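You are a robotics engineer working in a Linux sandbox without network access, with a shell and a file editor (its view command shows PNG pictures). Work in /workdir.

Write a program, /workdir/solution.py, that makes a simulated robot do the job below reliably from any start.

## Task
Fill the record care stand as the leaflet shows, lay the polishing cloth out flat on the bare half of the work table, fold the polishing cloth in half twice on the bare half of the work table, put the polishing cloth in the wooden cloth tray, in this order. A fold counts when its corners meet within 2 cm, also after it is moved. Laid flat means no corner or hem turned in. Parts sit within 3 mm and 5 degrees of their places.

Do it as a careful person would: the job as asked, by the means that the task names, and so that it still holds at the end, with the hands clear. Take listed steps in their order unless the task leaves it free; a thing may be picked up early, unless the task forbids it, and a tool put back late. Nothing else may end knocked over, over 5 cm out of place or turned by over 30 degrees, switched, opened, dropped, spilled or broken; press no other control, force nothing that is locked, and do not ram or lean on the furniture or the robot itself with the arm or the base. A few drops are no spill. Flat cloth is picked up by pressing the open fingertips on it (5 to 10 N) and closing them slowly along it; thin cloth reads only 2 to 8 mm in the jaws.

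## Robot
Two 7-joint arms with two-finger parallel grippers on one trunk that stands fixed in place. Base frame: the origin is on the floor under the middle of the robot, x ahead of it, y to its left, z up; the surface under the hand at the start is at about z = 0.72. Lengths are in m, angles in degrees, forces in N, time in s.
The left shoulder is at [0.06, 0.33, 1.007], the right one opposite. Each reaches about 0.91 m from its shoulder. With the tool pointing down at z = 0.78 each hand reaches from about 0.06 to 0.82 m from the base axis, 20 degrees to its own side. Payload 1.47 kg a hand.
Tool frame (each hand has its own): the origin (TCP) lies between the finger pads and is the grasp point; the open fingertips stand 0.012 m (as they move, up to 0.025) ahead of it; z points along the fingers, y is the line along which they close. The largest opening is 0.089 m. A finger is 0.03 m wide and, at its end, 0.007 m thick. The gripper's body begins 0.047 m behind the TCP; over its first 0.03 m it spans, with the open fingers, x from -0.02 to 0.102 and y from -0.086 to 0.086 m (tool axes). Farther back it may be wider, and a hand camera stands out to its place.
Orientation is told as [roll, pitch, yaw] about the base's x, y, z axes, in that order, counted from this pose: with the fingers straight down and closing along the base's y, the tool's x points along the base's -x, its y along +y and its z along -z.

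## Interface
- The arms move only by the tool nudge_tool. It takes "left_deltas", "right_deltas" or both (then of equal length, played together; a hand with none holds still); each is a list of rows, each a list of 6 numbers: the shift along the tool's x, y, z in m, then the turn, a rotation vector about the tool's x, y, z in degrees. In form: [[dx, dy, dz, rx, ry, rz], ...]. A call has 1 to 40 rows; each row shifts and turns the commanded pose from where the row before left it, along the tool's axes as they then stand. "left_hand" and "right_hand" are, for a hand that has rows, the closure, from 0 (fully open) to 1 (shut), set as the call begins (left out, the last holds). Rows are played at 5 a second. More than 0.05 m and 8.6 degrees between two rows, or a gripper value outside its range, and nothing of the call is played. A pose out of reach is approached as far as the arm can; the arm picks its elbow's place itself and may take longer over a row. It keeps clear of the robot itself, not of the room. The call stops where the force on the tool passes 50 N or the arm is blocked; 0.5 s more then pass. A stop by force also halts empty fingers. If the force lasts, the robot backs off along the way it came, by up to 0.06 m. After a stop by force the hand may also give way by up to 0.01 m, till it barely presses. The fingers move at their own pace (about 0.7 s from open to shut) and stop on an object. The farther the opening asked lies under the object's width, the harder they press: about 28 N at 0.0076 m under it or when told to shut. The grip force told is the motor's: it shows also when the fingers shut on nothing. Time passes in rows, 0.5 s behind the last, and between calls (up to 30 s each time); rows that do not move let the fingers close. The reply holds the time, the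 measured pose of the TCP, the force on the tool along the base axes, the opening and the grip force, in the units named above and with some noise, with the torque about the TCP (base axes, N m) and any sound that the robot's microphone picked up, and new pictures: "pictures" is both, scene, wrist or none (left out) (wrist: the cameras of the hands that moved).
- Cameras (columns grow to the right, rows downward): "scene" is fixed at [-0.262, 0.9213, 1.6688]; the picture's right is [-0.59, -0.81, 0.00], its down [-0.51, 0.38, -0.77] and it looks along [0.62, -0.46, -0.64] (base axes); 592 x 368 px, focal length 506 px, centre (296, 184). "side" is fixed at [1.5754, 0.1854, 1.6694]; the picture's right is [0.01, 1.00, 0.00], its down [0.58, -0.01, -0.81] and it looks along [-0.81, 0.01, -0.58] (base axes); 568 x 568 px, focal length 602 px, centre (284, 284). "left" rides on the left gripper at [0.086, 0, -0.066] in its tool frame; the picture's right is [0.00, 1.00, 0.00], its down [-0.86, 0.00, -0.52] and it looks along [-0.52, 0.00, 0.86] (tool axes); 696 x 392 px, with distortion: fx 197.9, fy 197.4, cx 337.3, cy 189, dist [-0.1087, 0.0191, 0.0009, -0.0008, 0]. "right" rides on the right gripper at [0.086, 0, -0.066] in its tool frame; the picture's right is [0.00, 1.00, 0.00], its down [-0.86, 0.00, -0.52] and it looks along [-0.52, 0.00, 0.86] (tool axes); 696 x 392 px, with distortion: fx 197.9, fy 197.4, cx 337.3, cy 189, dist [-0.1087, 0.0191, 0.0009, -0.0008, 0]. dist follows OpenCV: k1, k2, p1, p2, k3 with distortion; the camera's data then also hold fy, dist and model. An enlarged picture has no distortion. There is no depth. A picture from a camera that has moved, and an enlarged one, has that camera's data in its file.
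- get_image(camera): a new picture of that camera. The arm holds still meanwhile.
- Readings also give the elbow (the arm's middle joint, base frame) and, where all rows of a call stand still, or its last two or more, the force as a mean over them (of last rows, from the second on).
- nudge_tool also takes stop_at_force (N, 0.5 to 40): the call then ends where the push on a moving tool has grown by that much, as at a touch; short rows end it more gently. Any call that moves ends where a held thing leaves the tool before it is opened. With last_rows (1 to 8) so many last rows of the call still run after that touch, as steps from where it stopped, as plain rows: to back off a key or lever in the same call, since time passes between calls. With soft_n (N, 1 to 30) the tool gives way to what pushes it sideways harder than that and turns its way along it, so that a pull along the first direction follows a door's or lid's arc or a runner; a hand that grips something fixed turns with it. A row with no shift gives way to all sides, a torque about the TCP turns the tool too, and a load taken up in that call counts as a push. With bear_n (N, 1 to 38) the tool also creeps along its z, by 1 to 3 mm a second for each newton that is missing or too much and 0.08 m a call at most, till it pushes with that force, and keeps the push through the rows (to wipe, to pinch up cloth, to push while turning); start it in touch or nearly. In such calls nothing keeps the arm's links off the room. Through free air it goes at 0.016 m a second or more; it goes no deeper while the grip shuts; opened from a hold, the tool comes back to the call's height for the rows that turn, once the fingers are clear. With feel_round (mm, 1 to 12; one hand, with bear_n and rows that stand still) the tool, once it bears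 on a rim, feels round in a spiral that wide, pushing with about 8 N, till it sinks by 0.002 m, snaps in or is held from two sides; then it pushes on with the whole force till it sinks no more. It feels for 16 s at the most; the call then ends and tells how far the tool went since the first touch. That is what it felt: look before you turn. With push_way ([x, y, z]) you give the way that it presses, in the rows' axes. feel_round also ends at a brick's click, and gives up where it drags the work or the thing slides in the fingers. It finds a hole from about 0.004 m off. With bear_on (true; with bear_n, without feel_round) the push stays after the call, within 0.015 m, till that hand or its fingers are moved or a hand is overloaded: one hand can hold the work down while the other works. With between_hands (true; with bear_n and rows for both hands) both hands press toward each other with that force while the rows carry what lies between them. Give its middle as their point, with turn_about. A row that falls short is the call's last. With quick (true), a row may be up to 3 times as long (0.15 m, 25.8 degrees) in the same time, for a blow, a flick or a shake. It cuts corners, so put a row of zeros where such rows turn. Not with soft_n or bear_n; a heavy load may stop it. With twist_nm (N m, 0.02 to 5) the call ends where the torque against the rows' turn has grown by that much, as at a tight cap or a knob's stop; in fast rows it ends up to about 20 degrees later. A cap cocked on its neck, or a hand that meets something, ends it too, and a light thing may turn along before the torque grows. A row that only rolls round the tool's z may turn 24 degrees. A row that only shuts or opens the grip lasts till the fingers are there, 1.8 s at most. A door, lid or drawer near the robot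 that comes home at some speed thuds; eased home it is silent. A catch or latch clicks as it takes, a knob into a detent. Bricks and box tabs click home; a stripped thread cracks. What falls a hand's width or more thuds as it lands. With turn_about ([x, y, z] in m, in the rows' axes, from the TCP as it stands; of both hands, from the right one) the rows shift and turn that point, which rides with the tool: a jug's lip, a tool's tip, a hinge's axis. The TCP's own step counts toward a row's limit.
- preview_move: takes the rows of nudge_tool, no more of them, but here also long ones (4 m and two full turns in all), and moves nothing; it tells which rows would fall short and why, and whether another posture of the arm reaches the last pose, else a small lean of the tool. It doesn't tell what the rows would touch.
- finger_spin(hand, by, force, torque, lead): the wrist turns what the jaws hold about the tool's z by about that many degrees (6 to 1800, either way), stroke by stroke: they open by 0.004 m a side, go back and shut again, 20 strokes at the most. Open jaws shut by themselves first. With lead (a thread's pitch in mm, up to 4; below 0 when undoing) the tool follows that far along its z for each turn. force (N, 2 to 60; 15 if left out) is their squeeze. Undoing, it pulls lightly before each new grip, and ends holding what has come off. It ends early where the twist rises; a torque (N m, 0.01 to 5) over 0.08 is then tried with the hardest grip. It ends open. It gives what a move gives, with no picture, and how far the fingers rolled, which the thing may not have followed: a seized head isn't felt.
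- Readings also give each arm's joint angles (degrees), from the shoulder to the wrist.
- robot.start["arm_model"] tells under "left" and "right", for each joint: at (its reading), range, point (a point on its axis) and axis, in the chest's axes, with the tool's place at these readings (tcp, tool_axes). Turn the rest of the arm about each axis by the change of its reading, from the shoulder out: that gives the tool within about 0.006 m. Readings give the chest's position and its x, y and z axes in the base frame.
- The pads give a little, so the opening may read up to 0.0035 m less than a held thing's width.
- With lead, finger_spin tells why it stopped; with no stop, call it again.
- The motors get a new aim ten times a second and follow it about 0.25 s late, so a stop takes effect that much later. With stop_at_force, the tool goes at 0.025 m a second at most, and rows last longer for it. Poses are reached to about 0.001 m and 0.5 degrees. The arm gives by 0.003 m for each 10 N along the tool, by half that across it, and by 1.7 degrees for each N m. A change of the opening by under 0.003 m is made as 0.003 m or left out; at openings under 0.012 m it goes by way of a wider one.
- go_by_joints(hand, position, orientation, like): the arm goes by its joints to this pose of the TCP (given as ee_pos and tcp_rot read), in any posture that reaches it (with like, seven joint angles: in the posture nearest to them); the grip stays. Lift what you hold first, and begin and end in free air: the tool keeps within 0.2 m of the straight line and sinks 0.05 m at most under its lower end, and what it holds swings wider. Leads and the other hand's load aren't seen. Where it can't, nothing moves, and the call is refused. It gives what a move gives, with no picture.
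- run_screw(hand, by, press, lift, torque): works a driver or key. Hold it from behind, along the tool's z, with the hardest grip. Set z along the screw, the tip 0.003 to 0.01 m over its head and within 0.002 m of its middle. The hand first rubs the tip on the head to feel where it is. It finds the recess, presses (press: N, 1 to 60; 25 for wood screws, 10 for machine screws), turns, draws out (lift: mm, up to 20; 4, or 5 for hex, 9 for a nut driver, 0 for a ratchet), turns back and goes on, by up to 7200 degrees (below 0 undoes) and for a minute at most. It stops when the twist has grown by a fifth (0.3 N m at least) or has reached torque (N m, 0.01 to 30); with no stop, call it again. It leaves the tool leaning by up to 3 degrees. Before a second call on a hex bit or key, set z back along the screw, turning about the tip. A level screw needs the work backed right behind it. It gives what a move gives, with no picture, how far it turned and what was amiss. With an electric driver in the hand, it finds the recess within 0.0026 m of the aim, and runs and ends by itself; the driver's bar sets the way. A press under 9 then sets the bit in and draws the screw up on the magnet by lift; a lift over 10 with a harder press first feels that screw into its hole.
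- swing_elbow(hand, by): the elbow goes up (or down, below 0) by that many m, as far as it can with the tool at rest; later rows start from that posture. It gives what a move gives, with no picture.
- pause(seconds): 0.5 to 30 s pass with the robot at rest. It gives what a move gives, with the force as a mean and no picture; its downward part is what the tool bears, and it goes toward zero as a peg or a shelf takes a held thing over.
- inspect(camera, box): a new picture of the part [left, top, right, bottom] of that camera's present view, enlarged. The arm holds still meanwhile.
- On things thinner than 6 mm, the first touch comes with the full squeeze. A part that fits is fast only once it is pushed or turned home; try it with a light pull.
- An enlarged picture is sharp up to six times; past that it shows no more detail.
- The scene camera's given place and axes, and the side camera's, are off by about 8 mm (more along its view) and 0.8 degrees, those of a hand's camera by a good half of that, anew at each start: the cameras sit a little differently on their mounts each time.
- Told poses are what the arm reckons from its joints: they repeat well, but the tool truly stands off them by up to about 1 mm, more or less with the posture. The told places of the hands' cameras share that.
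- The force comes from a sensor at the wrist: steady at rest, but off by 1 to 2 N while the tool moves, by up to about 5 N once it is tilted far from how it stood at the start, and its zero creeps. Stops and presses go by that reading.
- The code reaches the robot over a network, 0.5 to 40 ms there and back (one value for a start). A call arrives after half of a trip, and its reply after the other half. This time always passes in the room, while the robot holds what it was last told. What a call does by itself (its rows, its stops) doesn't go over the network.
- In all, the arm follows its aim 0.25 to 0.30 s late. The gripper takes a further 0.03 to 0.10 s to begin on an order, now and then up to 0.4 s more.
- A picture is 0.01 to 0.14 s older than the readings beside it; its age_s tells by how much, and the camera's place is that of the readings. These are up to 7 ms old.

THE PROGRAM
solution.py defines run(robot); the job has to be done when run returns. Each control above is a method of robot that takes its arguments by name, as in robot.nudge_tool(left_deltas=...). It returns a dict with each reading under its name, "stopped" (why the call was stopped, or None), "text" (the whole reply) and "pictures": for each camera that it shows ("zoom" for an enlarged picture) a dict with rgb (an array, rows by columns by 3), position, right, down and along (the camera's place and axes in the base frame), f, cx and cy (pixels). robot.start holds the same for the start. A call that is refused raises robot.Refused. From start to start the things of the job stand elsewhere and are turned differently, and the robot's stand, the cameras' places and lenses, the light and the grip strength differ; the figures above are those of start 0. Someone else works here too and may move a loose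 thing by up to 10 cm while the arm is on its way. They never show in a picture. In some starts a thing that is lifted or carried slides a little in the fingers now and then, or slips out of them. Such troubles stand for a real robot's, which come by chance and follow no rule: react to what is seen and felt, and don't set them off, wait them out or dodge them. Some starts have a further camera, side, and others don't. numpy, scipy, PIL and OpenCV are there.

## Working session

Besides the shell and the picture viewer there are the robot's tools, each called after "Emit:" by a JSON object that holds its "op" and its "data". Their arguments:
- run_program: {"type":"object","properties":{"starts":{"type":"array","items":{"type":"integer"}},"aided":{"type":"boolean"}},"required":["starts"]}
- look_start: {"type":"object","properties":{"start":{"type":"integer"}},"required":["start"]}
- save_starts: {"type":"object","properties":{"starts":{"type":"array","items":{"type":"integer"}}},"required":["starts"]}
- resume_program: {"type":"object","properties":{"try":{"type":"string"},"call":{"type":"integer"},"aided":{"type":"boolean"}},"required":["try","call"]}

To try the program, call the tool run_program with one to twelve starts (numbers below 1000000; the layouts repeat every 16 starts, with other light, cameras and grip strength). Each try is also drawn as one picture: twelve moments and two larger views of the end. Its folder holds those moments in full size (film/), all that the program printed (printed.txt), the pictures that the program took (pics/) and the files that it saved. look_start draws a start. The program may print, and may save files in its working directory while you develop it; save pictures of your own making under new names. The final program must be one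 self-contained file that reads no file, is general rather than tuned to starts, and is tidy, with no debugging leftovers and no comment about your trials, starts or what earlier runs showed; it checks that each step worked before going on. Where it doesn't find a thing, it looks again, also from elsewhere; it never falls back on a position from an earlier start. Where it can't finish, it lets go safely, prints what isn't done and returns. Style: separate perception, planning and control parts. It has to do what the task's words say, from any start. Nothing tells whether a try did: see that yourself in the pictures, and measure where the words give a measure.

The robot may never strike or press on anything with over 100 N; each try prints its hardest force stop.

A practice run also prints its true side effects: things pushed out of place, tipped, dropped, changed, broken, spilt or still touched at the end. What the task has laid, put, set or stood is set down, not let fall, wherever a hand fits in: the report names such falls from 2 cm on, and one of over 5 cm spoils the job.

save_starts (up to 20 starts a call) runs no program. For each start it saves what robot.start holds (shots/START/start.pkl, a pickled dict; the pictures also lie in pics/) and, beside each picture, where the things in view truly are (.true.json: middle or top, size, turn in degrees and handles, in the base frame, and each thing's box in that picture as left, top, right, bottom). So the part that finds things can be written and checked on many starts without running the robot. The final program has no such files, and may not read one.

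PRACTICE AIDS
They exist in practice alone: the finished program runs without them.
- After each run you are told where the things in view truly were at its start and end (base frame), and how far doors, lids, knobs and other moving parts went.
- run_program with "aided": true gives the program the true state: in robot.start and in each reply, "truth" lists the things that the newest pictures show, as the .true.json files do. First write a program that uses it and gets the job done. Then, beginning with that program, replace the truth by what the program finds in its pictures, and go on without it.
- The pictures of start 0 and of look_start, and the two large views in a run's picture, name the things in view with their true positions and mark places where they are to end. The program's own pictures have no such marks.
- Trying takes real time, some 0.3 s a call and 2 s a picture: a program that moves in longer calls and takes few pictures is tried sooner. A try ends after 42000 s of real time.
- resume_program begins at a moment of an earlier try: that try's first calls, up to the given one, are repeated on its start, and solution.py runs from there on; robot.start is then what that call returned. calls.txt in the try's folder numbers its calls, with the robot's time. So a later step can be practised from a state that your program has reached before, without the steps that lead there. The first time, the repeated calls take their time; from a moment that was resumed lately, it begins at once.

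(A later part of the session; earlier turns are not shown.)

```bash
cd /workdir && cat src/f_cloth.py && cat src/z_run.py && cat xp.py xq.py dbg.py e1.py build.py
```

```text
# ======================================================================================
# Planning: where to pinch the cloth and how to lead it
# ======================================================================================

HALF = CLOTH_SIDE / 2
AHEAD, LEFTWARD = np.eye(3)[:2]
CORNERS = np.array([[-1, -1, 0], [1, -1, 0], [1, 1, 0], [-1, 1, 0]], float)
HEM_INSET = 0.052
SIDE_INSET = 0.028
CREASE_OPENING = 0.046
GATHER_OPENING = 0.064
EDGE_OPENING = 0.034
PINCH_FORCE = 10
FLAT_WITHIN = 0.008
SIZES = ((CLOTH_SIDE, CLOTH_SIDE), (HALF, CLOTH_SIDE), (HALF, HALF))

# Hands that work side by side close along the bench's x, with their cameras inward or, to come close, outward.
WIDE, CLOSE = 90, 270
CLOSEST_SPAN = 0.116


def stance_axes(side, stance):
    return tool_axes(0, 0, SIDES[side] * stance)


def fingertips(pose, gap=0.0):
    return pose.at + fingertip_reach(gap) * pose.axes[:, 2]


def tip_pose(side, tip, axes):
    """The pose of the tool that has its shut fingertips at tip, leaning as much as the arm needs."""
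    for _ in range(2):
        axes = within_reach(side, Pose(tip - fingertip_reach(0.0) * axes[:, 2], axes)).axes
    return Pose(tip - fingertip_reach(0.0) * axes[:, 2], axes)


def pinch_pose(side, point, closing, opening, turn=100):
    """The pose that has both open fingertips level at a point, closing along a heading, or None.
    Of the two ways round, it takes the one whose wrist is turned nearest to turn."""
    for lean in (0, *np.outer(np.arange(2, 21, 2), (-1, 1)).ravel()):
        poses = []
        for yaw in (closing - 90, closing + 90):
            axes = tool_axes(0, lean, yaw)
            tip = point + UP * 0.015 * np.sin(np.radians(abs(lean)))
            poses.append(Pose(tip - fingertip_reach(opening) * axes[:, 2], axes))
        poses = [pose for pose in poses if reachable(side, pose) and reachable(side, pose.shifted(UP * 0.05))]
        if poses:
            return min(poses, key=lambda pose: abs(wrist_turn(side, pose) - turn))
    return None


def upright(side, pose, tip):
    """Axes with the fingers straight down and as near to the pose's yaw as the wrist allows at tip."""
    turn = wrist_turn(side, pose) + SIDES[side] * wrapped(heading(pose.at - SHOULDERS[side]) - heading(tip - SHOULDERS[side]))
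    return tool_axes(0, 0, yaw_for(side, tip, np.clip(turn, 15, 212)))


def side_gaps(outline, oblong, size, corner_margin=0.02):
    """For the near, right, far and left side of an oblong, how far points along it lie outside the outline."""
    corners = oblong.world(CORNERS * [*size, 0] / 2)
    gaps = []
    for a, b in zip(np.roll(corners, 1, axis=0), corners):
        gaps.append(outline.gap(np.linspace(a + corner_margin * unit(b - a), b - corner_margin * unit(b - a), 40)))
    return np.array(gaps)


def open_hem(outline, facing):
    """A hem that lies open from corner to corner and faces about along a heading: its middle as a frame
    with x inward, and its length. None if there is no such hem."""
    corners = [point for point, _, angle in outline.spikes() if 60 < angle < 125]
    for a, b in itertools.permutations(corners, 2):
        hem, length = Pose((a + b) / 2, about_up(heading(b - a) - 90)), apart(a, b)
        if not 0.28 < length < 0.33 or abs(wrapped(heading(-hem.axes[:, 0]) - facing)) > 30:
            continue
        inside = [[x, y * (length / 2 - SIDE_INSET), 0] for x in (0.03, 0.06, 0.09) for y in (-1, 0, 1)]
        if np.abs(outline.gap(np.linspace(a, b, 30))).max() < 0.016 and outline.gap(hem.world(inside)).max() < -0.012:
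            return hem, length
    return None


def paired_pinches(frame, line, length):
    """Poses for both hands that pinch across a line near its ends, or None. line is its middle, with y along it."""
    ends = [line.world([0, sign * (length / 2 - SIDE_INSET), 0]) for sign in (1, -1)]
    closing = heading(frame.carrying(line).axes[:, 0])
    poses = {side: pinch_pose(side, frame.world(end), closing, CREASE_OPENING)
             for side, end in zip(SIDES, sorted(ends, key=lambda end: -end[1]))}
    return poses if all(poses.values()) and min(end[0] for end in ends) > 0.042 else None


def close_pinch(side, line, opening):
    """The pose of a hand that pinches across a line right beside the other hand. line has its y along it."""
    axes = stance_axes(side, CLOSE)
    return line.carrying(Pose(SIDES[side] * CLOSEST_SPAN / 2 * LEFTWARD - fingertip_reach(opening) * axes[:, 2], axes))


def crease_pinch(packet):
    """The right hand's pose for taking the folded cloth by the middle of its last crease: one fingertip bears on
    the cloth just behind the crease, which lifts it, and the other is rolled down to the table before it."""
    axes = turned(LEFTWARD * np.radians(4)) @ tool_axes(0, 0, -90)
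    tip = np.array([HALF / 2 - 0.023 + EDGE_OPENING / 2, 0, 0.002])
    return packet.carrying(Pose(tip - fingertip_reach(EDGE_OPENING) * axes[:, 2], axes))


def hem_pinches(frame, outline, facing):
    found = open_hem(outline, facing)
    return found and paired_pinches(frame, found[0].carrying(Pose([HEM_INSET, 0, 0])), found[1])


def faults(outline, square):
    """For each of the square's CORNERS, how far the outline strays from it or from the sides next to it."""
    sides = side_gaps(outline, square, SIZES[0])
    sides = np.maximum(sides + 0.002, -sides - 0.001)
    beside = np.maximum(sides[:, 20:].max(axis=1), np.roll(sides[:, :20].max(axis=1), -1))
    return np.maximum(outline.gap(square.world(CORNERS * HALF)), beside)


def find_folded(outline, folds, facing):
    """The pose of the cloth if the outline shows it neatly folded so many times, or None. Its x points to the last
    crease, which lies about along the heading facing."""
    oblong = fit_oblong(outline, SIZES[folds], facing)
    sides = side_gaps(outline, oblong, SIZES[folds])
    excess = -(np.median(sides[:2], axis=1) + np.median(sides[2:], axis=1))
    return oblong if np.abs(sides).max() < 0.012 and excess.max() < 0.011 else None


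def lies_in_tray(outline, tray):
    """Whether the outline is that of the twice folded cloth and lies within the walls of the tray at this pose."""
    packet = fit_oblong(outline, SIZES[2], heading(tray.axes[:, 0]))
    return (np.abs(tray.local(outline.points)[:, :2]).max() < TRAY_ROOM / 2 + 0.003
            and np.abs(side_gaps(outline, packet, SIZES[2])).max() < 0.018)


def lies_at(pose, goal, distance, angle):
    return apart(pose.at, goal.at) < distance and np.linalg.norm(pose.turn_to(goal)) < angle


def spike_pinch(side, frame, point, closing, opening):
    """A pose for pinching at a point of the frame, closing as near to a heading as the arm can, or None."""
    for turn in (0, 15, -15, 30, -30, 45, -45, 60, -60, 75, -75, 90):
        pose = pinch_pose(side, frame.world(point), heading(frame.axes[:, 0]) + closing + turn, opening)
        if pose is not None:
            return pose
    return None


def deepest_point(outline, tray):
    """The point that lies deepest in the outline while it is clear of the tray's rim and of the table's edge."""
    points = outline.middle + outline.plan.cells[::4, ::4].reshape(-1, 3)
    off_rim = np.abs(np.abs(tray.local(points)[:, :2]).max(axis=1) - TRAY_ROOM / 2)
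    return points[np.minimum.reduce([-outline.gap(points), off_rim - 0.035, points[:, 0] - 0.025]).argmax()]


def side_spike(outline, held):
    """The place on the outline that is most likely at or near a corner next to the held one, and the way inward."""
    spikes = [(point, inward, angle) for point, inward, angle in outline.spikes()
              if 0.22 < apart(point, held) < 0.35 and point[0] > 0.015]
    if spikes:
        return min(spikes, key=lambda spike: abs(apart(spike[0], held) - 0.28) + 0.0005 * spike[2])[:2]
    away = np.linalg.norm((outline.points - held)[:, :2], axis=1)
    ring = np.flatnonzero((np.abs(away - min(0.3, away.max())) < 0.003) & (outline.points[:, 0] > 0.015))
    if len(ring) == 0:
        return None
    farthest = ring[outline.points[ring, 0].argmax()]
    return outline.points[farthest], -outline.normals[farthest]
def run(robot):
    rig = Rig(robot)
    rig.move({"right": [RESTING["right"]]})
    rig.take_posture("left", *PARKED["left"])
    stand = StandWork(rig)
    stand.fill()
    bench = Bench(rig, stand.board)
    bench.survey()
    ClothWork(rig, bench).finish()
    bench.rest(*BOTH)
# ---- experiment helpers (dev only) ----
import os as _os, pickle as _pk, re as _re
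START = int(_re.search(r'start(\d+)', _os.getcwd()).group(1))
_init = Rig.__init__
def _init2(self, robot):
    f = '/workdir/cache/lens%d.pkl' % START
    if 'scene' in robot.start.get('pictures', {}) and 'left' in robot.start['pictures']:
        _pk.dump(robot.start['pictures'], open(f, 'wb'))
    else:
        robot.start['pictures'] = _pk.load(open(f, 'rb')) if _os.path.exists(f) else _pk.load(open('/workdir/shots/%d/start.pkl' % START, 'rb'))['pictures']
    _init(self, robot)
    _RIG[0] = self
    t = robot.start.get('truth')
    if t: _TRUTH.update({x['name']: x for x in (t['things'] if isinstance(t, dict) else t)})
Rig.__init__ = _init2
def true_corners():
    c = _TRUTH['polishing cloth']; k = np.array(c['own_corners'])
    0 and log('  TRUE corners', (k * 1000).round().astype(int).tolist(), 'open', c['lies_open'], 'top', c['top_z'], 'sides', np.linalg.norm(k - np.roll(k, 1, 0), axis=1) * 1000)
    return k
def snap(rig, cam, pts, name):
    v = rig.look(cam, pts); im = v.rgb[..., ::-1].astype(np.uint8).copy()
    if 'polishing cloth' in _TRUTH:
        for i, u in enumerate(v.project(true_corners())):
            u = tuple(int(x) for x in np.clip(u, -999, 9999)); cv2.circle(im, u, 3, (0, 0, 255), 1); cv2.putText(im, str(i), (u[0] + 4, u[1] - 4), 0, .4, (255, 0, 0), 1)
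    cv2.imwrite('s%03d_%s.png' % (_N[0], name), im); return v
def P(x, y, z, roll=0, pitch=0, yaw=0): return Pose([x, y, z], tool_axes(roll, pitch, yaw))
def overhead(rig, c, name, side='left', h=0.36, half=0.19):
    c = at_height(c, TABLE_Z); goal = look_pose(side, c + [-0.12, 0, h], c, 40); now = rig.pose(side)
    up = Pose(at_height(now.at, max(now.at[2], 0.9)), now.axes)
    rig.move({side: [up, *between(side, up, goal)]}); return snap(rig, side, around(c, half), name)
def xpose(s, x, y, z, pitch=0, yaw=90):
    return within_reach(s, Pose([x, y, max(z, 0.745)], turned([0, np.radians(pitch), 0]) @ tool_axes(0, 0, yaw * SIDES[s])))
def pinch(rig, goals, gap=0.055, bear=7):
    S = list(goals)
    up = {s: Pose(at_height(rig.pose(s).at, max(rig.pose(s).at[2], 0.82)), rig.pose(s).axes) for s in S}
    rig.move({s: [up[s], Pose(at_height(g.at, 0.82), g.axes), Pose(at_height(g.at, 0.76), g.axes)] for s, g in goals.items()}, gaps=dict.fromkeys(S, gap), rest=0)
    rig.move({s: [Pose(at_height(g.at, 0.7425), g.axes)] for s, g in goals.items()}, 0.05, rest=1)
    rig.hold(S, 2, bear_n=bear); rig.hold(S, 2, 0.0, bear_n=bear)
    if max(rig.gap(s) for s in S) > 0.003: rig.hold(S, 2, 0.0, bear_n=3)
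def park_right(rig): 
    now = rig.pose('right'); rig.move({'right': [Pose(at_height(now.at, max(now.at[2], 0.85)), now.axes), P(0.42, -0.25, 0.95, yaw=-70)]})
def touch(rig, goals, gap=0.02, bear=5):
    S = list(goals)
    up = {s: Pose(at_height(rig.pose(s).at, max(rig.pose(s).at[2], 0.80)), rig.pose(s).axes) for s in S}
    rig.move({s: [up[s], Pose(at_height(g.at, 0.80), g.axes), Pose(at_height(g.at, 0.765), g.axes)] for s, g in goals.items()}, gaps=dict.fromkeys(S, gap), rest=0)
    rig.move({s: [Pose(at_height(g.at, 0.7212 + fingertip_reach(gap)), g.axes)] for s, g in goals.items()}, 0.05, rest=1)
    rig.hold(S, 2, bear_n=bear)
def shift(rig, sides, d, speed=0.06, **k):
    return rig.move({s: [rig.pose(s).shifted(np.array(d))] for s in sides}, speed, **k)
def sidepose(s, q, theta=42, psi=0):
    axes = turned([np.radians(-SIDES[s] * theta), 0, 0]) @ tool_axes(0, 0, -SIDES[s] * psi)
    return Pose(np.array(q) - 0.024 * axes[:, 2], axes)
def side_posture(rig, s, pose):
    rpy = Rotation.from_matrix(pose.axes @ FINGERS_DOWN).as_euler('xyz', degrees=True)
    rig.call('go_by_joints', hand=s, position=[float(x) for x in pose.at], orientation=[float(x) for x in rpy], like=[0, 5, 0, 135, 50, 60, 130])
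    log(rig.readings[s + '_joint angles'])
def flat_axes(s, el, az, roll):
    k = SIDES[s]; return about_up(k * (90 - az)) @ turned([np.radians(-k * (90 - el)), 0, 0]) @ tool_axes(0, 0, 180 + k * roll)
def flatpose(s, q, el, az, roll, gap=0.0):
    """q: middle of the lower pad's tip line"""
    axes = flat_axes(s, el, az, roll); n = SIDES[s] * axes[:, 1]
    return Pose(np.array(q) + n * gap / 2 - fingertip_reach(gap) * axes[:, 2], axes)
def posture(rig, s, pose, like):
    rpy = Rotation.from_matrix(pose.axes @ FINGERS_DOWN).as_euler('xyz', degrees=True)
    rig.call('go_by_joints', hand=s, position=[float(x) for x in pose.at], orientation=[float(x) for x in rpy], like=like)
    log(rig.readings[s + '_joint angles'])
RUN = int(_re.search(r'runs/(\d+)', _os.getcwd()).group(1))
# ---- cloth experiment helpers (dev only) ----
def dev_bench(rig, fresh=True):
    f = '/workdir/cache/bench%d.pkl' % START
    if fresh:
        rig.move({"right": [RESTING['right']]})
        rig.take_posture("left", *PARKED["left"])
        sw = StandWork(rig); sw.search = lambda *a: True; sw.find_stand()
        b = Bench(rig, sw.board); b.survey()
        _pk.dump((b.board.at, b.board.axes, b.frame.at, b.frame.axes, b.tray.at, b.tray.axes, b.width, rig.cameras['left'].mount, rig.cameras['left'].gains), open(f, 'wb'))
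        t = _TRUTH.get('wooden cloth tray') or _TRUTH.get('tray')
        log('bench', (b.frame.at - b.board.at) * 1000, round(heading(b.frame.axes[:, 0]), 2), 'w %.3f' % b.width, 'tray', t and ((b.tray.at - (t.get('top') or t['centre'])) * 1000, b.tray.yaw - t['yaw'] - 90))
    else:
        d = _pk.load(open(f, 'rb')); b = Bench(rig, Body(BOARD, d[0], d[1])); b.frame = Pose(d[2], d[3]); b.tray = Body(TRAY, d[4], d[5]); b.width = d[6]
        rig.cameras['left'].mount, rig.cameras['left'].gains = d[7:9]
    _BENCH[0] = b
    return b
_BENCH = [None]
_sv = Bench.survey
def _sv2(b):
    _sv(b); _BENCH[0] = b; rig = b.rig
    _pk.dump((b.board.at, b.board.axes, b.frame.at, b.frame.axes, b.tray.at, b.tray.axes, b.width, rig.cameras['left'].mount, rig.cameras['left'].gains), open('/workdir/cache/bench%d.pkl' % START, 'wb'))
    log('  bench', b.frame.at * 1000, round(heading(b.frame.axes[:, 0]), 2), 'w %.3f' % b.width)
Bench.survey = _sv2
def tc():
    c = _TRUTH.get('polishing cloth')
    if not c: return None
    k = _BENCH[0].frame.local(np.array(c['own_corners']))
    log('  TRUE', (k * 1000).round().astype(int).tolist(), 'open', c['lies_open'], 'top %.0f' % (c['top_z'] * 1000 - 720), 'sides', (np.linalg.norm(k - np.roll(k, 1, 0), axis=1) * 1000).round(), 'MEET %.0f' % (1000 * np.linalg.norm(k[:, None] - k, axis=2).max()))
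    return k
def planpic(view, o, name, polys=(), dots=()):
    im = o.plan.of(view, view.rgb)[..., ::-1].astype(np.uint8)[::-1, ::-1].copy(); n = len(im) - 1
    U = lambda p: tuple(n - int(round(x)) for x in ((np.asarray(p) - o.middle - o.plan.cells[0, 0]) / o.plan.step)[1::-1])
    for p in o.points[::4]: cv2.circle(im, U(p), 0, (255, 0, 255), -1)
    for poly in polys: cv2.polylines(im, [np.array([U(p) for p in poly])], True, (0, 0, 255), 1)
    for p in dots: cv2.drawMarker(im, U(p), (255, 255, 0), cv2.MARKER_CROSS, 9)
    k = tc()
    for i, p in enumerate([] if k is None else k): cv2.circle(im, U(p), 3, (255, 0, 0), 1); cv2.putText(im, str(i), (U(p)[0] + 4, U(p)[1] - 4), 0, .45, (255, 0, 0), 1)
    cv2.imwrite('s%03d_%s.png' % (_N[0], name), im[170:-180, 120:-120])
_VIEW = [None]
_oi = Outline.__init__
def _oi2(self, views, *a, **k): _oi(self, views, *a, **k); self.view = views[0]
Outline.__init__ = _oi2
def _report(self, o):
    size = SIZES[self.folds]; sq = fit_oblong(o, size, self.crease if self.folds else 0)
    cs = sq.world(CORNERS * [*size, 0] / 2); sg = side_gaps(o, sq, size) * 1000
    extra = ('faults', faults(o, sq) * 1000, 'hems', [int(bool(open_hem(o, e))) for e in (180, 0)]) if not self.folds else ('excess', -(np.median(sg[:2], axis=1) + np.median(sg[2:], axis=1)))
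    log('  SEEN f%d area %.2f' % (self.folds, o.area / CLOTH_SIDE ** 2), sq.at[:2] * 1000, '%.1f' % heading(sq.axes[:, 0]), 'sides', sg.min(1).round(), sg.max(1).round(), 'corners', (o.gap(cs) * 1000).round(), *extra)
    planpic(o.view, o, 'state', [cs])
_dis = Outline.disagreement
def _dis2(self, view, *a):
    r = _dis(self, view, *a); log('  DISAGREE %.1f cm2' % (r * 1e4)); return r
Outline.disagreement = _dis2
ClothWork.report = _report
_ss = side_spike
def side_spike(o, held):
    r = _ss(o, held); log('  spikes', [((p[:2] * 1000).round(), round(a), round(apart(p, held) * 1000)) for p, d, a in o.spikes()], r and r[0] * 1000)
    planpic(o.view, o, 'kite', dots=[r[0]] if r else []); return r

def state(c, size, name, height=0.004):
    o = c.observe(height=height); f = fit_oblong(o, size); sg = side_gaps(o, f, size) * 1000
    log('  SEEN', name, 'area %.2f' % (o.area / CLOTH_SIDE ** 2), f.at[:2] * 1000, '%.1f' % heading(f.axes[:, 0]), 'sides', sg.min(1), sg.max(1))
    planpic(o.view, o, name, [f.world(CORNERS * [*size, 0] / 2)]); k = _BENCH[0].frame.local(np.array(_TRUTH['polishing cloth']['own_corners'])); log('  MEET %.0f' % (1000 * np.linalg.norm(k[:, None] - k, axis=2).max())); return f
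def peek(rig, name):
    b = _BENCH[0]; snap(rig, 'side' if 'side' in rig.lenses else 'scene', b.frame.world([[x, y, z] for x in (0.05, 0.3) for y in ((-0.13, 0.13) if name == 'hang' else (-0.45, -0.05)) for z in (0, .17 if name == 'hang' else .05)]), name)
    tc()
def _peek(self, name):
    log('  GAPS', name, [round(self.rig.gap(s) * 1000, 1) for s in BOTH])
    if name in ('pinched', 'taken'): jaws(self.rig, name, ['left' if name == 'pinched' else 'right'])
ClothWork.peek = _peek
def jaws(rig, name, sides=BOTH):
    for s in sides: snap(rig, s, rig.pose(s).world([[x, y, z] for x in (0, 0.03) for y in (-0.05, 0.05) for z in (-0.015, 0.07)]), name + '_' + s)
    tc()
def zoomat(rig, cam, p, half, name):
    b = _BENCH[0]; snap(rig, cam, b.frame.world(np.array(p) + half * np.array([[x, y, z] for x in (-1, 1) for y in (-1, 1) for z in (0, .5)])), name)
def closeup(rig, side, p, yaw, name, half=0.035, back=0.12, h=0.12):
    b = _BENCH[0]; eye = b.frame.world(np.array(p) - back * about_up(yaw)[:, 0] + UP * h); ax = tool_axes(0, -25, heading(b.frame.axes[:, 0]) + yaw)
    b.travel({side: within_reach(side, Pose(eye - ax @ HAND_CAMERA.at, ax))}, 0.06, {side: 0.0}); zoomat(rig, side, p, half, name)


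# ---- development logging (not part of the final file) ----
import time as _time, pickle as _pickle, traceback as _tb
np.set_printoptions(precision=1, suppress=True, linewidth=200)
_T0 = _time.time(); _LOG = []; _N = [0]; _RIG = [None]; _TRUTH = {}; _LAST = ['']
def log(*a):
    with open('log.txt', 'a') as f: print('%5.1f' % (_RIG[0].readings['time'] if _RIG[0] else 0), *a, file=f)
def _draw(view, bs, name):
    im = view.rgb[..., ::-1].astype(np.uint8).copy()
    for b in bs:
        m = EdgeMatches(view, b, [o for o in bs if o is not b], 0.001)
        for u, w in zip(view.project(b.world(m.points)), m.weights): cv2.circle(im, tuple(int(x) for x in np.round(u)), 1, (0, 255, 0) if w > .3 else (255, 0, 255), -1)
    cv2.imwrite('d%03d_%s.png' % (_N[0], name), im)
_call = Rig.call
def _logged(self, control, **a):
    _RIG[0] = self; r = _call(self, control, **a); _N[0] += 1
    t = r.get('truth')
    if t: _TRUTH.update({x['name']: x for x in (t['things'] if isinstance(t, dict) else t)})
    if control == 'inspect':
        _pickle.dump((r['pictures']['zoom'], a['camera'], self.cameras[a['camera']].mount, self.cameras[a['camera']].gains, {s: (self.pose(s).at, self.pose(s).axes, self.gap(s)) for s in SIDES}, dict(_TRUTH)), open('v%03d.pkl' % _N[0], 'wb'))
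        log('#%d look' % _N[0], a['camera'])
    else:
        sides = [s for s in SIDES if s + '_deltas' in a or a.get('hand') == s]
        log('#%d' % _N[0], control[:5], len(a.get('left_deltas') or a.get('right_deltas') or []), {k: (round(v, 2) if isinstance(v, float) else v) for k, v in a.items() if 'deltas' not in k and k != 'push_way'} or '',
            *['%s %s %s gap %.1f g%.0f F%s' % (s[0], self.pose(s).at * 1000, np.array(self.readings[s + '_tcp_rot']), self.gap(s) * 1000, self.readings[s + '_grip_force'], self.force(s)) for s in sides], ('STOP ' + r['stopped'][:60]) if r.get('stopped') else '')
        _LAST[0] = r.get('text', '')
        if 'feel_round' in a or 'sound' in r and r['sound']: log('   ', r['text'][:300].replace('\n', ' '), r.get('sound'))
    return r
Rig.call = _logged
_move = Rig.move
def _moved(self, *a, **k):
    r = _move(self, *a, **k)
    if r and 'fell short' in r: log('   SHORT', _LAST[0][:260].replace('\n', ' '), self.readings['left_joint angles'], self.readings['right_joint angles'])
    return r
Rig.move = _moved
def _wrap(cls, name, after=None):
    f = getattr(cls, name)
    def g(self, *a, **k):
        name in ('recheck', 'search') or log('>', name, *[x.name for x in a if isinstance(x, Part)])
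        try: r = f(self, *a, **k)
        except Setback as e: log('< SETBACK', name, e); raise
        if after: after(self, r, *a)
        return r
    setattr(cls, name, g)
def _err(name, body):
    t = _TRUTH.get(name)
    return (body.middle - t['centre']) * 1000 if t else None
def _after_stand(self, r):
    log('mount', self.rig.cameras['left'].mount * 1000, 'stand', _err('record care stand', self.stand), round(self.stand.yaw, 2))
_wrap(StandWork, 'find_stand', _after_stand)
for _n in ('find_part', 'pick', 'insert', 'put_in', 'back_off'): _wrap(StandWork, _n)
_wrap(StandWork, 'recheck', lambda self, r, part, body, *a: log('  recheck', None if r is None else ((r.at - body.at) * 1000, _err(part.name, r))))
_wrap(StandWork, 'search', lambda self, r, parts, views: log('  search', [p.name.split()[-1] + ':' + ('seated' if p in self.seated else str(_err(p.name, self.loose[p])) if p in self.loose else 'LOST') for p in parts]))
_ns = StandWork.note_slide
def _note_slide(self, view):
    load = self.load; was = load.as_seen; e = self.seat(load.part).put(self.rig.pose(self.side).carrying(was)); seen, merit = self.seen_in_hand(view, e, self.things())
    _ns(self, view)
    log('  slide', 'TAKEN' if load.as_seen is not was else '', (seen.at - was.at) * 1000, was.turn_to(seen), 'ev0 %.2f unmoved %.2f fit %.2f' % (load.merit, evidence(view, e, self.things()), merit), 'stand ev %.2f' % evidence(view, fit(self.stand, view, [e, *self.other_parts()]), [e, *self.other_parts()]))
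StandWork.note_slide = _note_slide
for _n in ('draw_out', 'spread_from_held', 'lay_by_near_hem', 'lay_by_far_hem', 'pull_in', 'comb_near_hem', 'press_corner', 'fold_first', 'fold_second', 'shift', 'put_away'):
    if hasattr(ClothWork, _n): _wrap(ClothWork, _n)
_run = run
def run(robot):
    try: _run(robot)
    except Exception: log(_tb.format_exc()); print(_tb.format_exc()[-200:])
    log('done real %.0f' % (_time.time() - _T0))
def take(c, d, opening, force, roll):
    b, rig = c.bench, c.rig
    packet = Pose([0.1528, -0.1032, 0], about_up(-90.9)); way = packet.axes[:, 0]
    pose = pinch_pose("right", b.frame.world(packet.world([HALF / 2 - d + opening / 2, 0, 0.002])), heading(b.frame.axes @ way), opening, 30)
    hinge = np.cross(UP, b.frame.axes @ way); tip = fingertips(pose, opening); R = turned(hinge * np.radians(roll))
    pose = Pose(tip + R @ (pose.at - tip), R @ pose.axes)
    b.move({'right': [pose.shifted(UP * 0.008), pose.shifted(UP * 0.003)]}, 0.05, {'right': opening})
    b.bear(['right'], force); b.holding.add('right'); jaws(rig, 'bear', ['right'])
    rig.hold(['right'], 2, opening - 0.012, bear_n=force); jaws(rig, 'half', ['right'])
    rig.hold(['right'], 2, 0.0, bear_n=force); jaws(rig, 'shut', ['right']); log('  GAPS', rig.gap('right') * 1000, b.tip('right') * 1000)
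    tray = b.tray_lane(); rim, end = -TRAY_ROOM / 2, HALF - TRAY_ROOM / 2 + 0.012
    c.carry({"right": [b.tip("right") + 0.012 * way + UP * 0.025, *tray.world([[rim - 0.015, 0, 0.045], [rim + 0.03, 0, 0.045]])]}, 0.08)
    c.peek('rim'); jaws(rig, 'rim', ['right'])
    c.carry({"right": tray.world([[0, 0, 0.03], [end, 0, 0.018], [end + 0.003, 0, 0.012]])}, 0.08); log('  GAPS', rig.gap('right') * 1000, b.tip('right') * 1000)
    b.let_go(['right'], 0.024); c.peek('end')
def run(robot):
    rig = Rig(robot); b = dev_bench(rig, False); c = ClothWork(rig, b)
    take(c, *{80: (0.028, 0.037, 5, 4), 81: (0.018, 0.032, 5, 4)}[RUN])
import glob,sys
# build.py final | build.py [extra files...]
parts=[open(f).read().strip('\n') for f in sorted(glob.glob('/workdir/src/*.py'))]
text='\n\n\n'.join(parts)+'\n'
if sys.argv[1:]!=['final']:
    for f in sys.argv[1:]: text+='\n\n'+open(f).read()
    text+=open('/workdir/dbg.py').read()
open('/workdir/solution.py','w').write(text); compile(text,'solution.py','exec'); print(len(text.splitlines()),'lines')
```

```bash
cd /workdir && cat src/d_cloth.py src/e_plan.py src/g_control.py
```

```text
# ======================================================================================
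# Perception: the table's edge, the tray and the cloth
# ======================================================================================

def find_table_edge(view, board):
    """A frame on the table's near edge beside the board, with its x into the table, or None."""
    plan = Plan(Pose(at_height(board.world([-0.15, -0.3, 0]), TABLE_Z), board.axes), 0.3, 0.002)
    wood = plan.of(view, 2 * view.tones[..., 0] - view.tones[..., 2])
    known = ndimage.binary_erosion(plan.known(view), iterations=3)
    rise = known * ndimage.gaussian_filter(wood, (1, 2), order=(1, 0))
    rows, columns = np.arange(len(rise)), np.flatnonzero(known.sum(axis=0) > 60)[::3]
    if len(columns) < 30:
        return None
    slopes = np.arange(-0.3, 0.301, 0.01)
    lines = np.round(rows[:, None, None] + slopes[:, None] * (columns - len(rise) // 2)).astype(int)
    merits = np.percentile(rise[np.clip(lines, 0, len(rise) - 1), columns], 40, axis=-1)
    if merits.max() < 0.03:
        return None
    near = np.clip(lines[np.unravel_index(merits.argmax(), merits.shape)] + np.arange(-2, 3)[:, None], 0, len(rise) - 1)
    weights = np.maximum(rise[near, columns], 0) ** 2
    points = plan.cells[near, columns]
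    slope, offset = np.polyfit(points[..., 1].ravel(), points[..., 0].ravel(), 1, w=np.sqrt(weights).ravel())
    return plan.frame.carrying(Pose([offset, 0, 0], about_up(-np.degrees(np.arctan(slope)))))


def fit_tray(view, guess):
    """The tray as the view shows it near a guess, or None."""
    guesses = [Body(TRAY, guess.at, guess.axes @ about_up(turn)) for turn in range(-5, 6)]
    return locate([view], guesses, 0.014, (), 0.35)


def find_tray(view, edge):
    """The tray, as a dark square on the table, or None."""
    plan = Plan(edge.carrying(Pose([0.42, -0.25, 0.012])), 0.5, 0.005)
    redness = view.tones[..., 0] - 1.5 * view.tones[..., 1]
    pose = find_pattern(view, redness, plan, lambda deep, wide, _: (deep < 0.113) & (wide < 0.113))
    return pose and fit_tray(view, pose)


def yellowness(view):
    """How yellow each pixel is, in a measure by which wood and all greys are alike."""
    red, green, blue = np.moveaxis(np.log(cv2.GaussianBlur(view.rgb, (0, 0), 1.0) + 4.0), -1, 0)
    return (green - blue) + 2 * (green - red)


class Outline:
    """What all the views show as covered by the cloth, about some middle and at its height, in the bench's frame."""

    def __init__(self, views, bench, middle):
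        self.middle = at_height(middle, 0)
        self.plan = Plan(bench.carrying(Pose(middle)), 0.42, 0.0012)
        seen, bare, self.least_tint = False, False, np.inf
        for view in views:
            tint, known = self.plan.of(view, yellowness(view)), self.plan.known(view)
            if known.any():
                self.least_tint = np.percentile(tint[known], 25) + 0.22
                seen, bare = seen | known, bare | (known & (tint < self.least_tint))
        covered = np.broadcast_to(seen & ~bare, self.plan.cells.shape[:2]).astype(np.uint8)
        covered = cv2.morphologyEx(covered, cv2.MORPH_CLOSE, np.ones((3, 3), np.uint8))
        contours = cv2.findContours(covered, cv2.RETR_EXTERNAL, cv2.CHAIN_APPROX_NONE)[0]
        contour = max(contours, key=cv2.contourArea, default=np.zeros((1, 1, 2), np.int32))
        inside = cv2.drawContours(np.zeros_like(covered), [contour], 0, 1, cv2.FILLED)
        self.area = float(inside.sum()) * self.plan.step ** 2
        self.centre = self.middle + (self.plan.cells[inside > 0].mean(axis=0) if self.area else 0)
        self.gaps = self.plan.step * (cv2.distanceTransform(1 - inside, cv2.DIST_L2, 5) - cv2.distanceTransform(inside, cv2.DIST_L2, 5))
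        self.points = self.evenly_spaced(self.middle + self.plan.cells[contour[:, 0, 1], contour[:, 0, 0]])
        ahead = np.roll(self.points, -5, axis=0) - np.roll(self.points, 5, axis=0)
        self.normals = unit(np.cross(ahead, UP))
        if ((self.points - self.centre) * self.normals).sum() < 0:
            self.points, self.normals = self.points[::-1], -self.normals[::-1]

    @staticmethod
    def evenly_spaced(points):
        """Points 1 mm apart along a closed line."""
        points = ndimage.gaussian_filter1d(points, 1.0, axis=0, mode="wrap")
        lengths = np.r_[0, np.cumsum(np.linalg.norm(np.diff(points, axis=0), axis=1))]
        return np.c_[tuple(np.interp(np.arange(0, lengths[-1] + 1e-4, 0.001), lengths, values) for values in points.T)]

    def gap(self, points):
        """How far each point lies outside the outline; below zero inside it."""
        cells = (np.atleast_2d(points) - self.middle - self.plan.cells[0, 0]) / self.plan.step
        return ndimage.map_coordinates(self.gaps, cells[:, :2].T, order=1, mode="nearest")

    def disagreement(self, view, margin=0.015):
        """The area that a later view shows as covered in a band outside the outline, or as bare well inside it."""
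        covered = self.plan.of(view, yellowness(view)) > self.least_tint
        wrong = self.plan.known(view) & np.where(covered, np.abs(self.gaps - 2 * margin) < margin, self.gaps < -margin)
        return float(ndimage.binary_opening(wrong, iterations=3).sum()) * self.plan.step ** 2

    def spikes(self, arm=25):
        """The outline's outward corners, the sharpest first: each as its place, the way inward and its angle."""
        before, after = (unit(np.roll(self.points, shift, axis=0) - self.points) for shift in (arm, -arm))
        angles = np.degrees(np.arctan2(np.cross(after, before)[:, 2], (after * before).sum(axis=1))) % 360
        sharpest = np.flatnonzero((angles == ndimage.minimum_filter1d(angles, 2 * arm + 1, mode="wrap")) & (angles < 140))
        return [(self.points[k], unit(before[k] + after[k]), angles[k]) for k in sharpest[np.argsort(angles[sharpest])]]


def fit_oblong(outline, size, facing=0.0):
    """The pose of an oblong of this size (along its x and y) that has as much of the outline on its sides as can be.
    Its x lies within 45 degrees of the heading facing."""
    half, best, most = np.array(size) / 2, None, -np.inf
    places = np.arange(-0.1, 0.1001, 0.002)[:, None]
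    for yaw in facing + np.arange(-45, 45, 1.5):
        axes = about_up(yaw)
        points, normals = (outline.points[::4] - outline.centre) @ axes, outline.normals[::4] @ axes
        shift, merit = np.zeros(3), 0.0
        for k in (0, 1):
            facing = np.where(np.abs(normals[:, k]) > 0.96, np.sign(normals[:, k]), np.nan)
            merits = (np.abs(points[:, k] - places - facing * half[k]) < 0.004).sum(axis=1)
            merits = merits - 0.5 * (np.abs(points[:, k] - places) > half[k] + 0.008).sum(axis=1)
            shift[k], merit = places[merits.argmax(), 0], merit + merits.max()
        if merit > most:
            best, most = Pose(outline.centre + axes @ shift, axes), merit

    def residuals(change):
        pose = best.carrying(Pose([*change[:2], 0], about_up(change[2])))
        misses = np.abs(pose.local(outline.points)[:, :2]) - half
        return misses.max(axis=1), np.ones(len(misses))

    for scale in (0.003, 0.002):
        change = solve(lambda change: (residuals(change)[0] / scale, residuals(change)[1]), np.array([0.005, 0.005, 2.0]), 1.0)
        best = best.carrying(Pose([*change[:2], 0], about_up(change[2])))
    return best
# ======================================================================================
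# Planning: what the arms reach, how to take a part and which way to go
# ======================================================================================

ARM_LENGTH = 0.638
WRIST_LENGTH = 0.247


def stretch(side, pose):
    """How far the arm has to stretch from its shoulder for a pose of the tool."""
    along = pose.axes[:, 2]
    wrist = pose.at - WRIST_LENGTH * along - SHOULDERS[side]
    return float(np.hypot(wrist @ along, np.linalg.norm(np.cross(wrist, along)) - 0.076))


def tool_yaw(axes):
    return heading(axes[:, 1]) - 90.0


def wrist_turn(side, pose):
    """The tool's yaw, counted outward from the line of the arm. The last joint's stop lies at zero."""
    return (SIDES[side] * (tool_yaw(pose.axes) - heading(pose.at - SHOULDERS[side])) + 20.0) % 360.0 - 20.0


def reachable(side, pose):
    return stretch(side, pose) < ARM_LENGTH and 12 <= wrist_turn(side, pose) <= 215


def is_cramped(side, pose):
    """Whether the wrist is so near the shoulder that the elbow is at its stop."""
    return np.linalg.norm(pose.at - WRIST_LENGTH * pose.axes[:, 2] - SHOULDERS[side]) < 0.215


def within_reach(side, pose):
    """The pose, with the fingers leaning away from the shoulder, or toward it, as much as the arm needs to get there."""
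    hinge = np.cross(unit(at_height(pose.at - SHOULDERS[side], 0)), UP) * (-1 if is_cramped(side, pose) else 1)
    for lean in range(0, 61):
        leaned = Pose(pose.at, turned(hinge * np.radians(lean)) @ pose.axes)
        if stretch(side, leaned) < ARM_LENGTH - 0.004 and not is_cramped(side, leaned):
            break
    return leaned


def yaw_for(side, point, turn):
    """The tool's yaw that has the wrist turned by so much at a point."""
    return heading(point - SHOULDERS[side]) + SIDES[side] * turn


def look_pose(side, eye, target, yaw):
    """A pose of the tool that has its camera at eye, and target in the part of the picture that the gripper leaves free."""
    ahead = np.degrees(np.arctan2((target - eye) @ about_up(yaw)[:, 0], eye[2] - target[2]))
    axes = tool_axes(0, np.clip(14.0 - ahead, -30, 15), yaw)
    return within_reach(side, Pose(eye - axes @ HAND_CAMERA.at, axes))


def clearances(points, obstacles):
    """The least distance of the points from each obstacle."""
    return np.array([obstacle.distance(points).min() for obstacle in obstacles])


def between(side, start, goal, spacing=0.03):
    """Poses from start (left out) to goal, along which the wrist doesn't pass its stop."""
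    swing = SIDES[side] * (wrist_turn(side, goal) - wrist_turn(side, start))
    swing += wrapped(heading(goal.at - SHOULDERS[side]) - heading(start.at - SHOULDERS[side]))
    unswung = Pose(goal.at, about_up(-swing) @ goal.axes)
    count = 1 + int(max(np.linalg.norm(goal.at - start.at) / spacing, abs(swing) / 15))
    poses = [(share, start.toward(unswung, share)) for share in np.linspace(0, 1, count + 1)[1:]]
    return [Pose(pose.at, about_up(share * swing) @ pose.axes) for share, pose in poses]


def route(side, start, goal, skin, obstacles, margin):
    """Waypoints up, across and down, as low as keeps the skin (points in the tool's frame) off the obstacles."""
    for floor in np.arange(min(start.at[2], goal.at[2]), 1.1, 0.008):
        ends = [Pose(at_height(pose.at, max(pose.at[2], floor)), pose.axes) for pose in (start, goal)]
        across = [ends[0], *between(side, *ends)]
        if all(clearances(pose.world(skin), obstacles).min() > margin for pose in across):
            break
    return [*across, goal]


@dataclass
class Grasp:
    """pose is the tool's pose relative to the part; width is the part's width between the fingers."""
    pose: Pose
    width: float

    @property
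    def opening(self):
        return self.width + 0.014

    @property
    def release(self):
        return self.width + 0.006


def grasp_choices(part):
    """All the ways to take an upright part from above, each with a cost for being less sure."""
    for rank, (width, height) in enumerate(part.holds):
        for pitch in (0, -4, -8, -12, -16, -20, -25, 8, 16):
            lean = np.radians(abs(pitch))
            for yaw in range(0, 360, 6) if part.is_round else (90, 270):
                axes = tool_axes(0, pitch, yaw)
                for shift in part.shifts or (0.0,):
                    pad = np.array([0, shift, height + 0.016 * np.sin(lean) + 0.005 * np.cos(lean)])
                    at = pad - axes[:, 2] * (fingertip_reach(width) - 0.005)
                    yield Grasp(Pose(at, axes), width), 4 * rank + 0.4 * abs(pitch) + 150 * abs(shift)


def plan_grasp(side, part, origin, destination, obstacles):
    """The grasp that leaves the hand the most room both where the part is and where it goes, or None."""
    skins, best, least = {}, None, np.inf
    wanted = np.array([0.003 if obstacle.shape is STAND else 0.011 for obstacle in obstacles])
    choices = [(grasp, cost + 0.02 * abs(wrist_turn(side, destination.carrying(grasp.pose)) - 45))
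               for grasp, cost in grasp_choices(part)]
    for grasp, cost in sorted(choices, key=lambda choice: choice[1]):
        if cost >= least:
            break
        ends = [origin.carrying(grasp.pose), destination.carrying(grasp.pose)]
        if not all(reachable(side, end.shifted(UP * rise)) for end in ends for rise in (0, 0.05)):
            continue
        if grasp.width not in skins:
            skins[grasp.width] = [hand_shape(gap).skin(0.009) for gap in (grasp.opening, grasp.release)]
        rooms = np.array([clearances(np.vstack([end.world(skin), end.world(skin) + UP * 0.025]), obstacles)
                          for end, skin in zip(ends, skins[grasp.width])])
        cost += (0.3 * (1000 * np.maximum(wanted - rooms, 0)) ** 2).sum()
        if rooms.min() > -0.001 and cost < least:
            best, least = grasp, cost
    return best
# ======================================================================================
# Control: moving the hands and taking pictures
# ======================================================================================

class Setback(Exception):
    """A step didn't work, but may work when it is tried again."""


class Unfinished(Exception):
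    """The job can't be carried on."""


class Rig:
    """The robot, with its latest readings. Poses are in the base frame."""

    def __init__(self, robot):
        self.robot = robot
        self.readings = dict(robot.start)
        self.lenses = robot.start["pictures"]
        self.cameras = {name: Camera() for name in self.lenses}

    def call(self, control, **arguments):
        reply = getattr(self.robot, control)(**arguments)
        self.readings.update(reply)
        return reply

    def pose(self, side):
        return Pose(self.readings[f"{side}_ee_pos"], tool_axes(*self.readings[f"{side}_tcp_rot"]))

    def gap(self, side):
        return self.readings[f"{side}_finger_gap"]

    def force(self, side):
        return np.array(self.readings[f"{side}_wrist_force"])

    def torque(self, side):
        """The torque on the tool, about its own axes."""
        return np.array(self.readings[f"{side}_wrist_torque"]) @ self.pose(side).axes

    def move(self, paths, speed=0.2, gaps=None, rest=2, **options):
        """Moves each hand of paths through its waypoints (as many for each), starting and ending gently.
        gaps are openings to take as the move begins. Returns why the move was stopped, or None."""
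        tracks = {side: [self.pose(side), *path] for side, path in paths.items()}
        legs = np.max([[max(np.linalg.norm(b.at - a.at) * 5 / speed, np.linalg.norm(a.turn_to(b)) / 7.5) + 1e-6
                        for a, b in zip(track, track[1:])] for track in tracks.values()], axis=0)
        marks = np.r_[0, np.cumsum(legs)]
        count = int(np.ceil(marks[-1])) + (2 if marks[-1] > 1 else 0)
        paces = np.minimum(np.minimum(np.arange(count) + 1, count - np.arange(count)) / 3, 1)
        places = np.interp(np.cumsum(paces) / paces.sum() * marks[-1], marks, np.arange(len(marks)))
        rows = {}
        for side, track in tracks.items():
            legs_reached = np.minimum(places.astype(int), len(track) - 2)
            poses = [track[0], *(track[leg].toward(track[leg + 1], place - leg) for leg, place in zip(legs_reached, places))]
            rows[side] = [[*map(float, a.local(b.at)), *map(float, a.turn_to(b))] for a, b in zip(poses, poses[1:])]
        stopped = self.play({side: rows[side] + [[0.0] * 6] * rest for side in rows}, gaps, **options)
        if not stopped and any(np.linalg.norm(self.pose(side).at - path[-1].at) > 0.02 for side, path in paths.items()):
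            return "the arm fell short of its goal"
        return stopped

    def play(self, rows, gaps=None, **options):
        closures = {f"{side}_hand": float(np.clip(1 - gap / WIDEST_GAP, 0, 1)) for side, gap in (gaps or {}).items()}
        for first in range(0, len(next(iter(rows.values()))), 40):
            deltas = {f"{side}_deltas": side_rows[first:first + 40] for side, side_rows in rows.items()}
            stopped = self.call("nudge_tool", **deltas, **closures, **options)["stopped"]
            if stopped:
                return stopped
            closures = {}
        return None

    def hold(self, sides, rows=2, gap=None, **options):
        """Keeps the hands still for some rows, while their fingers go to the opening gap if one is given."""
        return self.play({side: [[0.0] * 6] * rows for side in sides}, None if gap is None else dict.fromkeys(sides, gap), **options)

    def settle(self, side, goal):
        """Takes out what is left sideways between the hand and a goal that it has nearly reached."""
        for _ in range(3):
            if apart(self.pose(side).at, goal.at) < 0.0006:
                break
            self.move({side: [goal]}, speed=0.05, rest=1)

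    def take_posture(self, side, position, yaw):
        """Goes by the joints to a pose in free air, with the elbow up and the last joint on its outer side."""
        joints = [0, 0, 0, 90, 0, 90, -135]
        self.call("go_by_joints", hand=side, position=position, orientation=[0, 0, yaw], like=joints)

    def look(self, name, points=None):
        """A view from a camera, enlarged to the given points, or of all that it sees."""
        lens = self.lenses[name]
        size = np.array(lens["rgb"].shape[1::-1])
        low, high = np.zeros(2), size
        if points is not None:
            camera = (self.pose(name).carrying(HAND_CAMERA) if name in SIDES
                      else Pose(lens["position"], np.c_[lens["right"], lens["down"], lens["along"]]))
            seen = camera.local(points)
            pixels = seen[:, :2] / np.maximum(seen[:, 2:], 0.02)
            squared = np.minimum((pixels ** 2).sum(axis=1, keepdims=True), 4.0)
            k1, k2 = lens.get("dist", (0, 0))[:2]
            pixels = np.clip(pixels * (1 + k1 * squared + k2 * squared ** 2) * lens["f"] + [lens["cx"], lens["cy"]], 0, size)
            half = size / 2 * np.clip((np.ptp(pixels, axis=0) / size).max(), 0.17, 1.0)
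            middle = np.clip((pixels.min(axis=0) + pixels.max(axis=0)) / 2, half, size - half)
            low, high = middle - half, middle + half
        picture = self.call("inspect", camera=name, box=[int(round(edge)) for edge in (*low, *high)])["pictures"]["zoom"]
        hands = [Body(hand_shape(self.gap(side), side != name), self.pose(side).at, self.pose(side).axes) for side in SIDES]
        return View(picture, self.cameras[name], hands)
```

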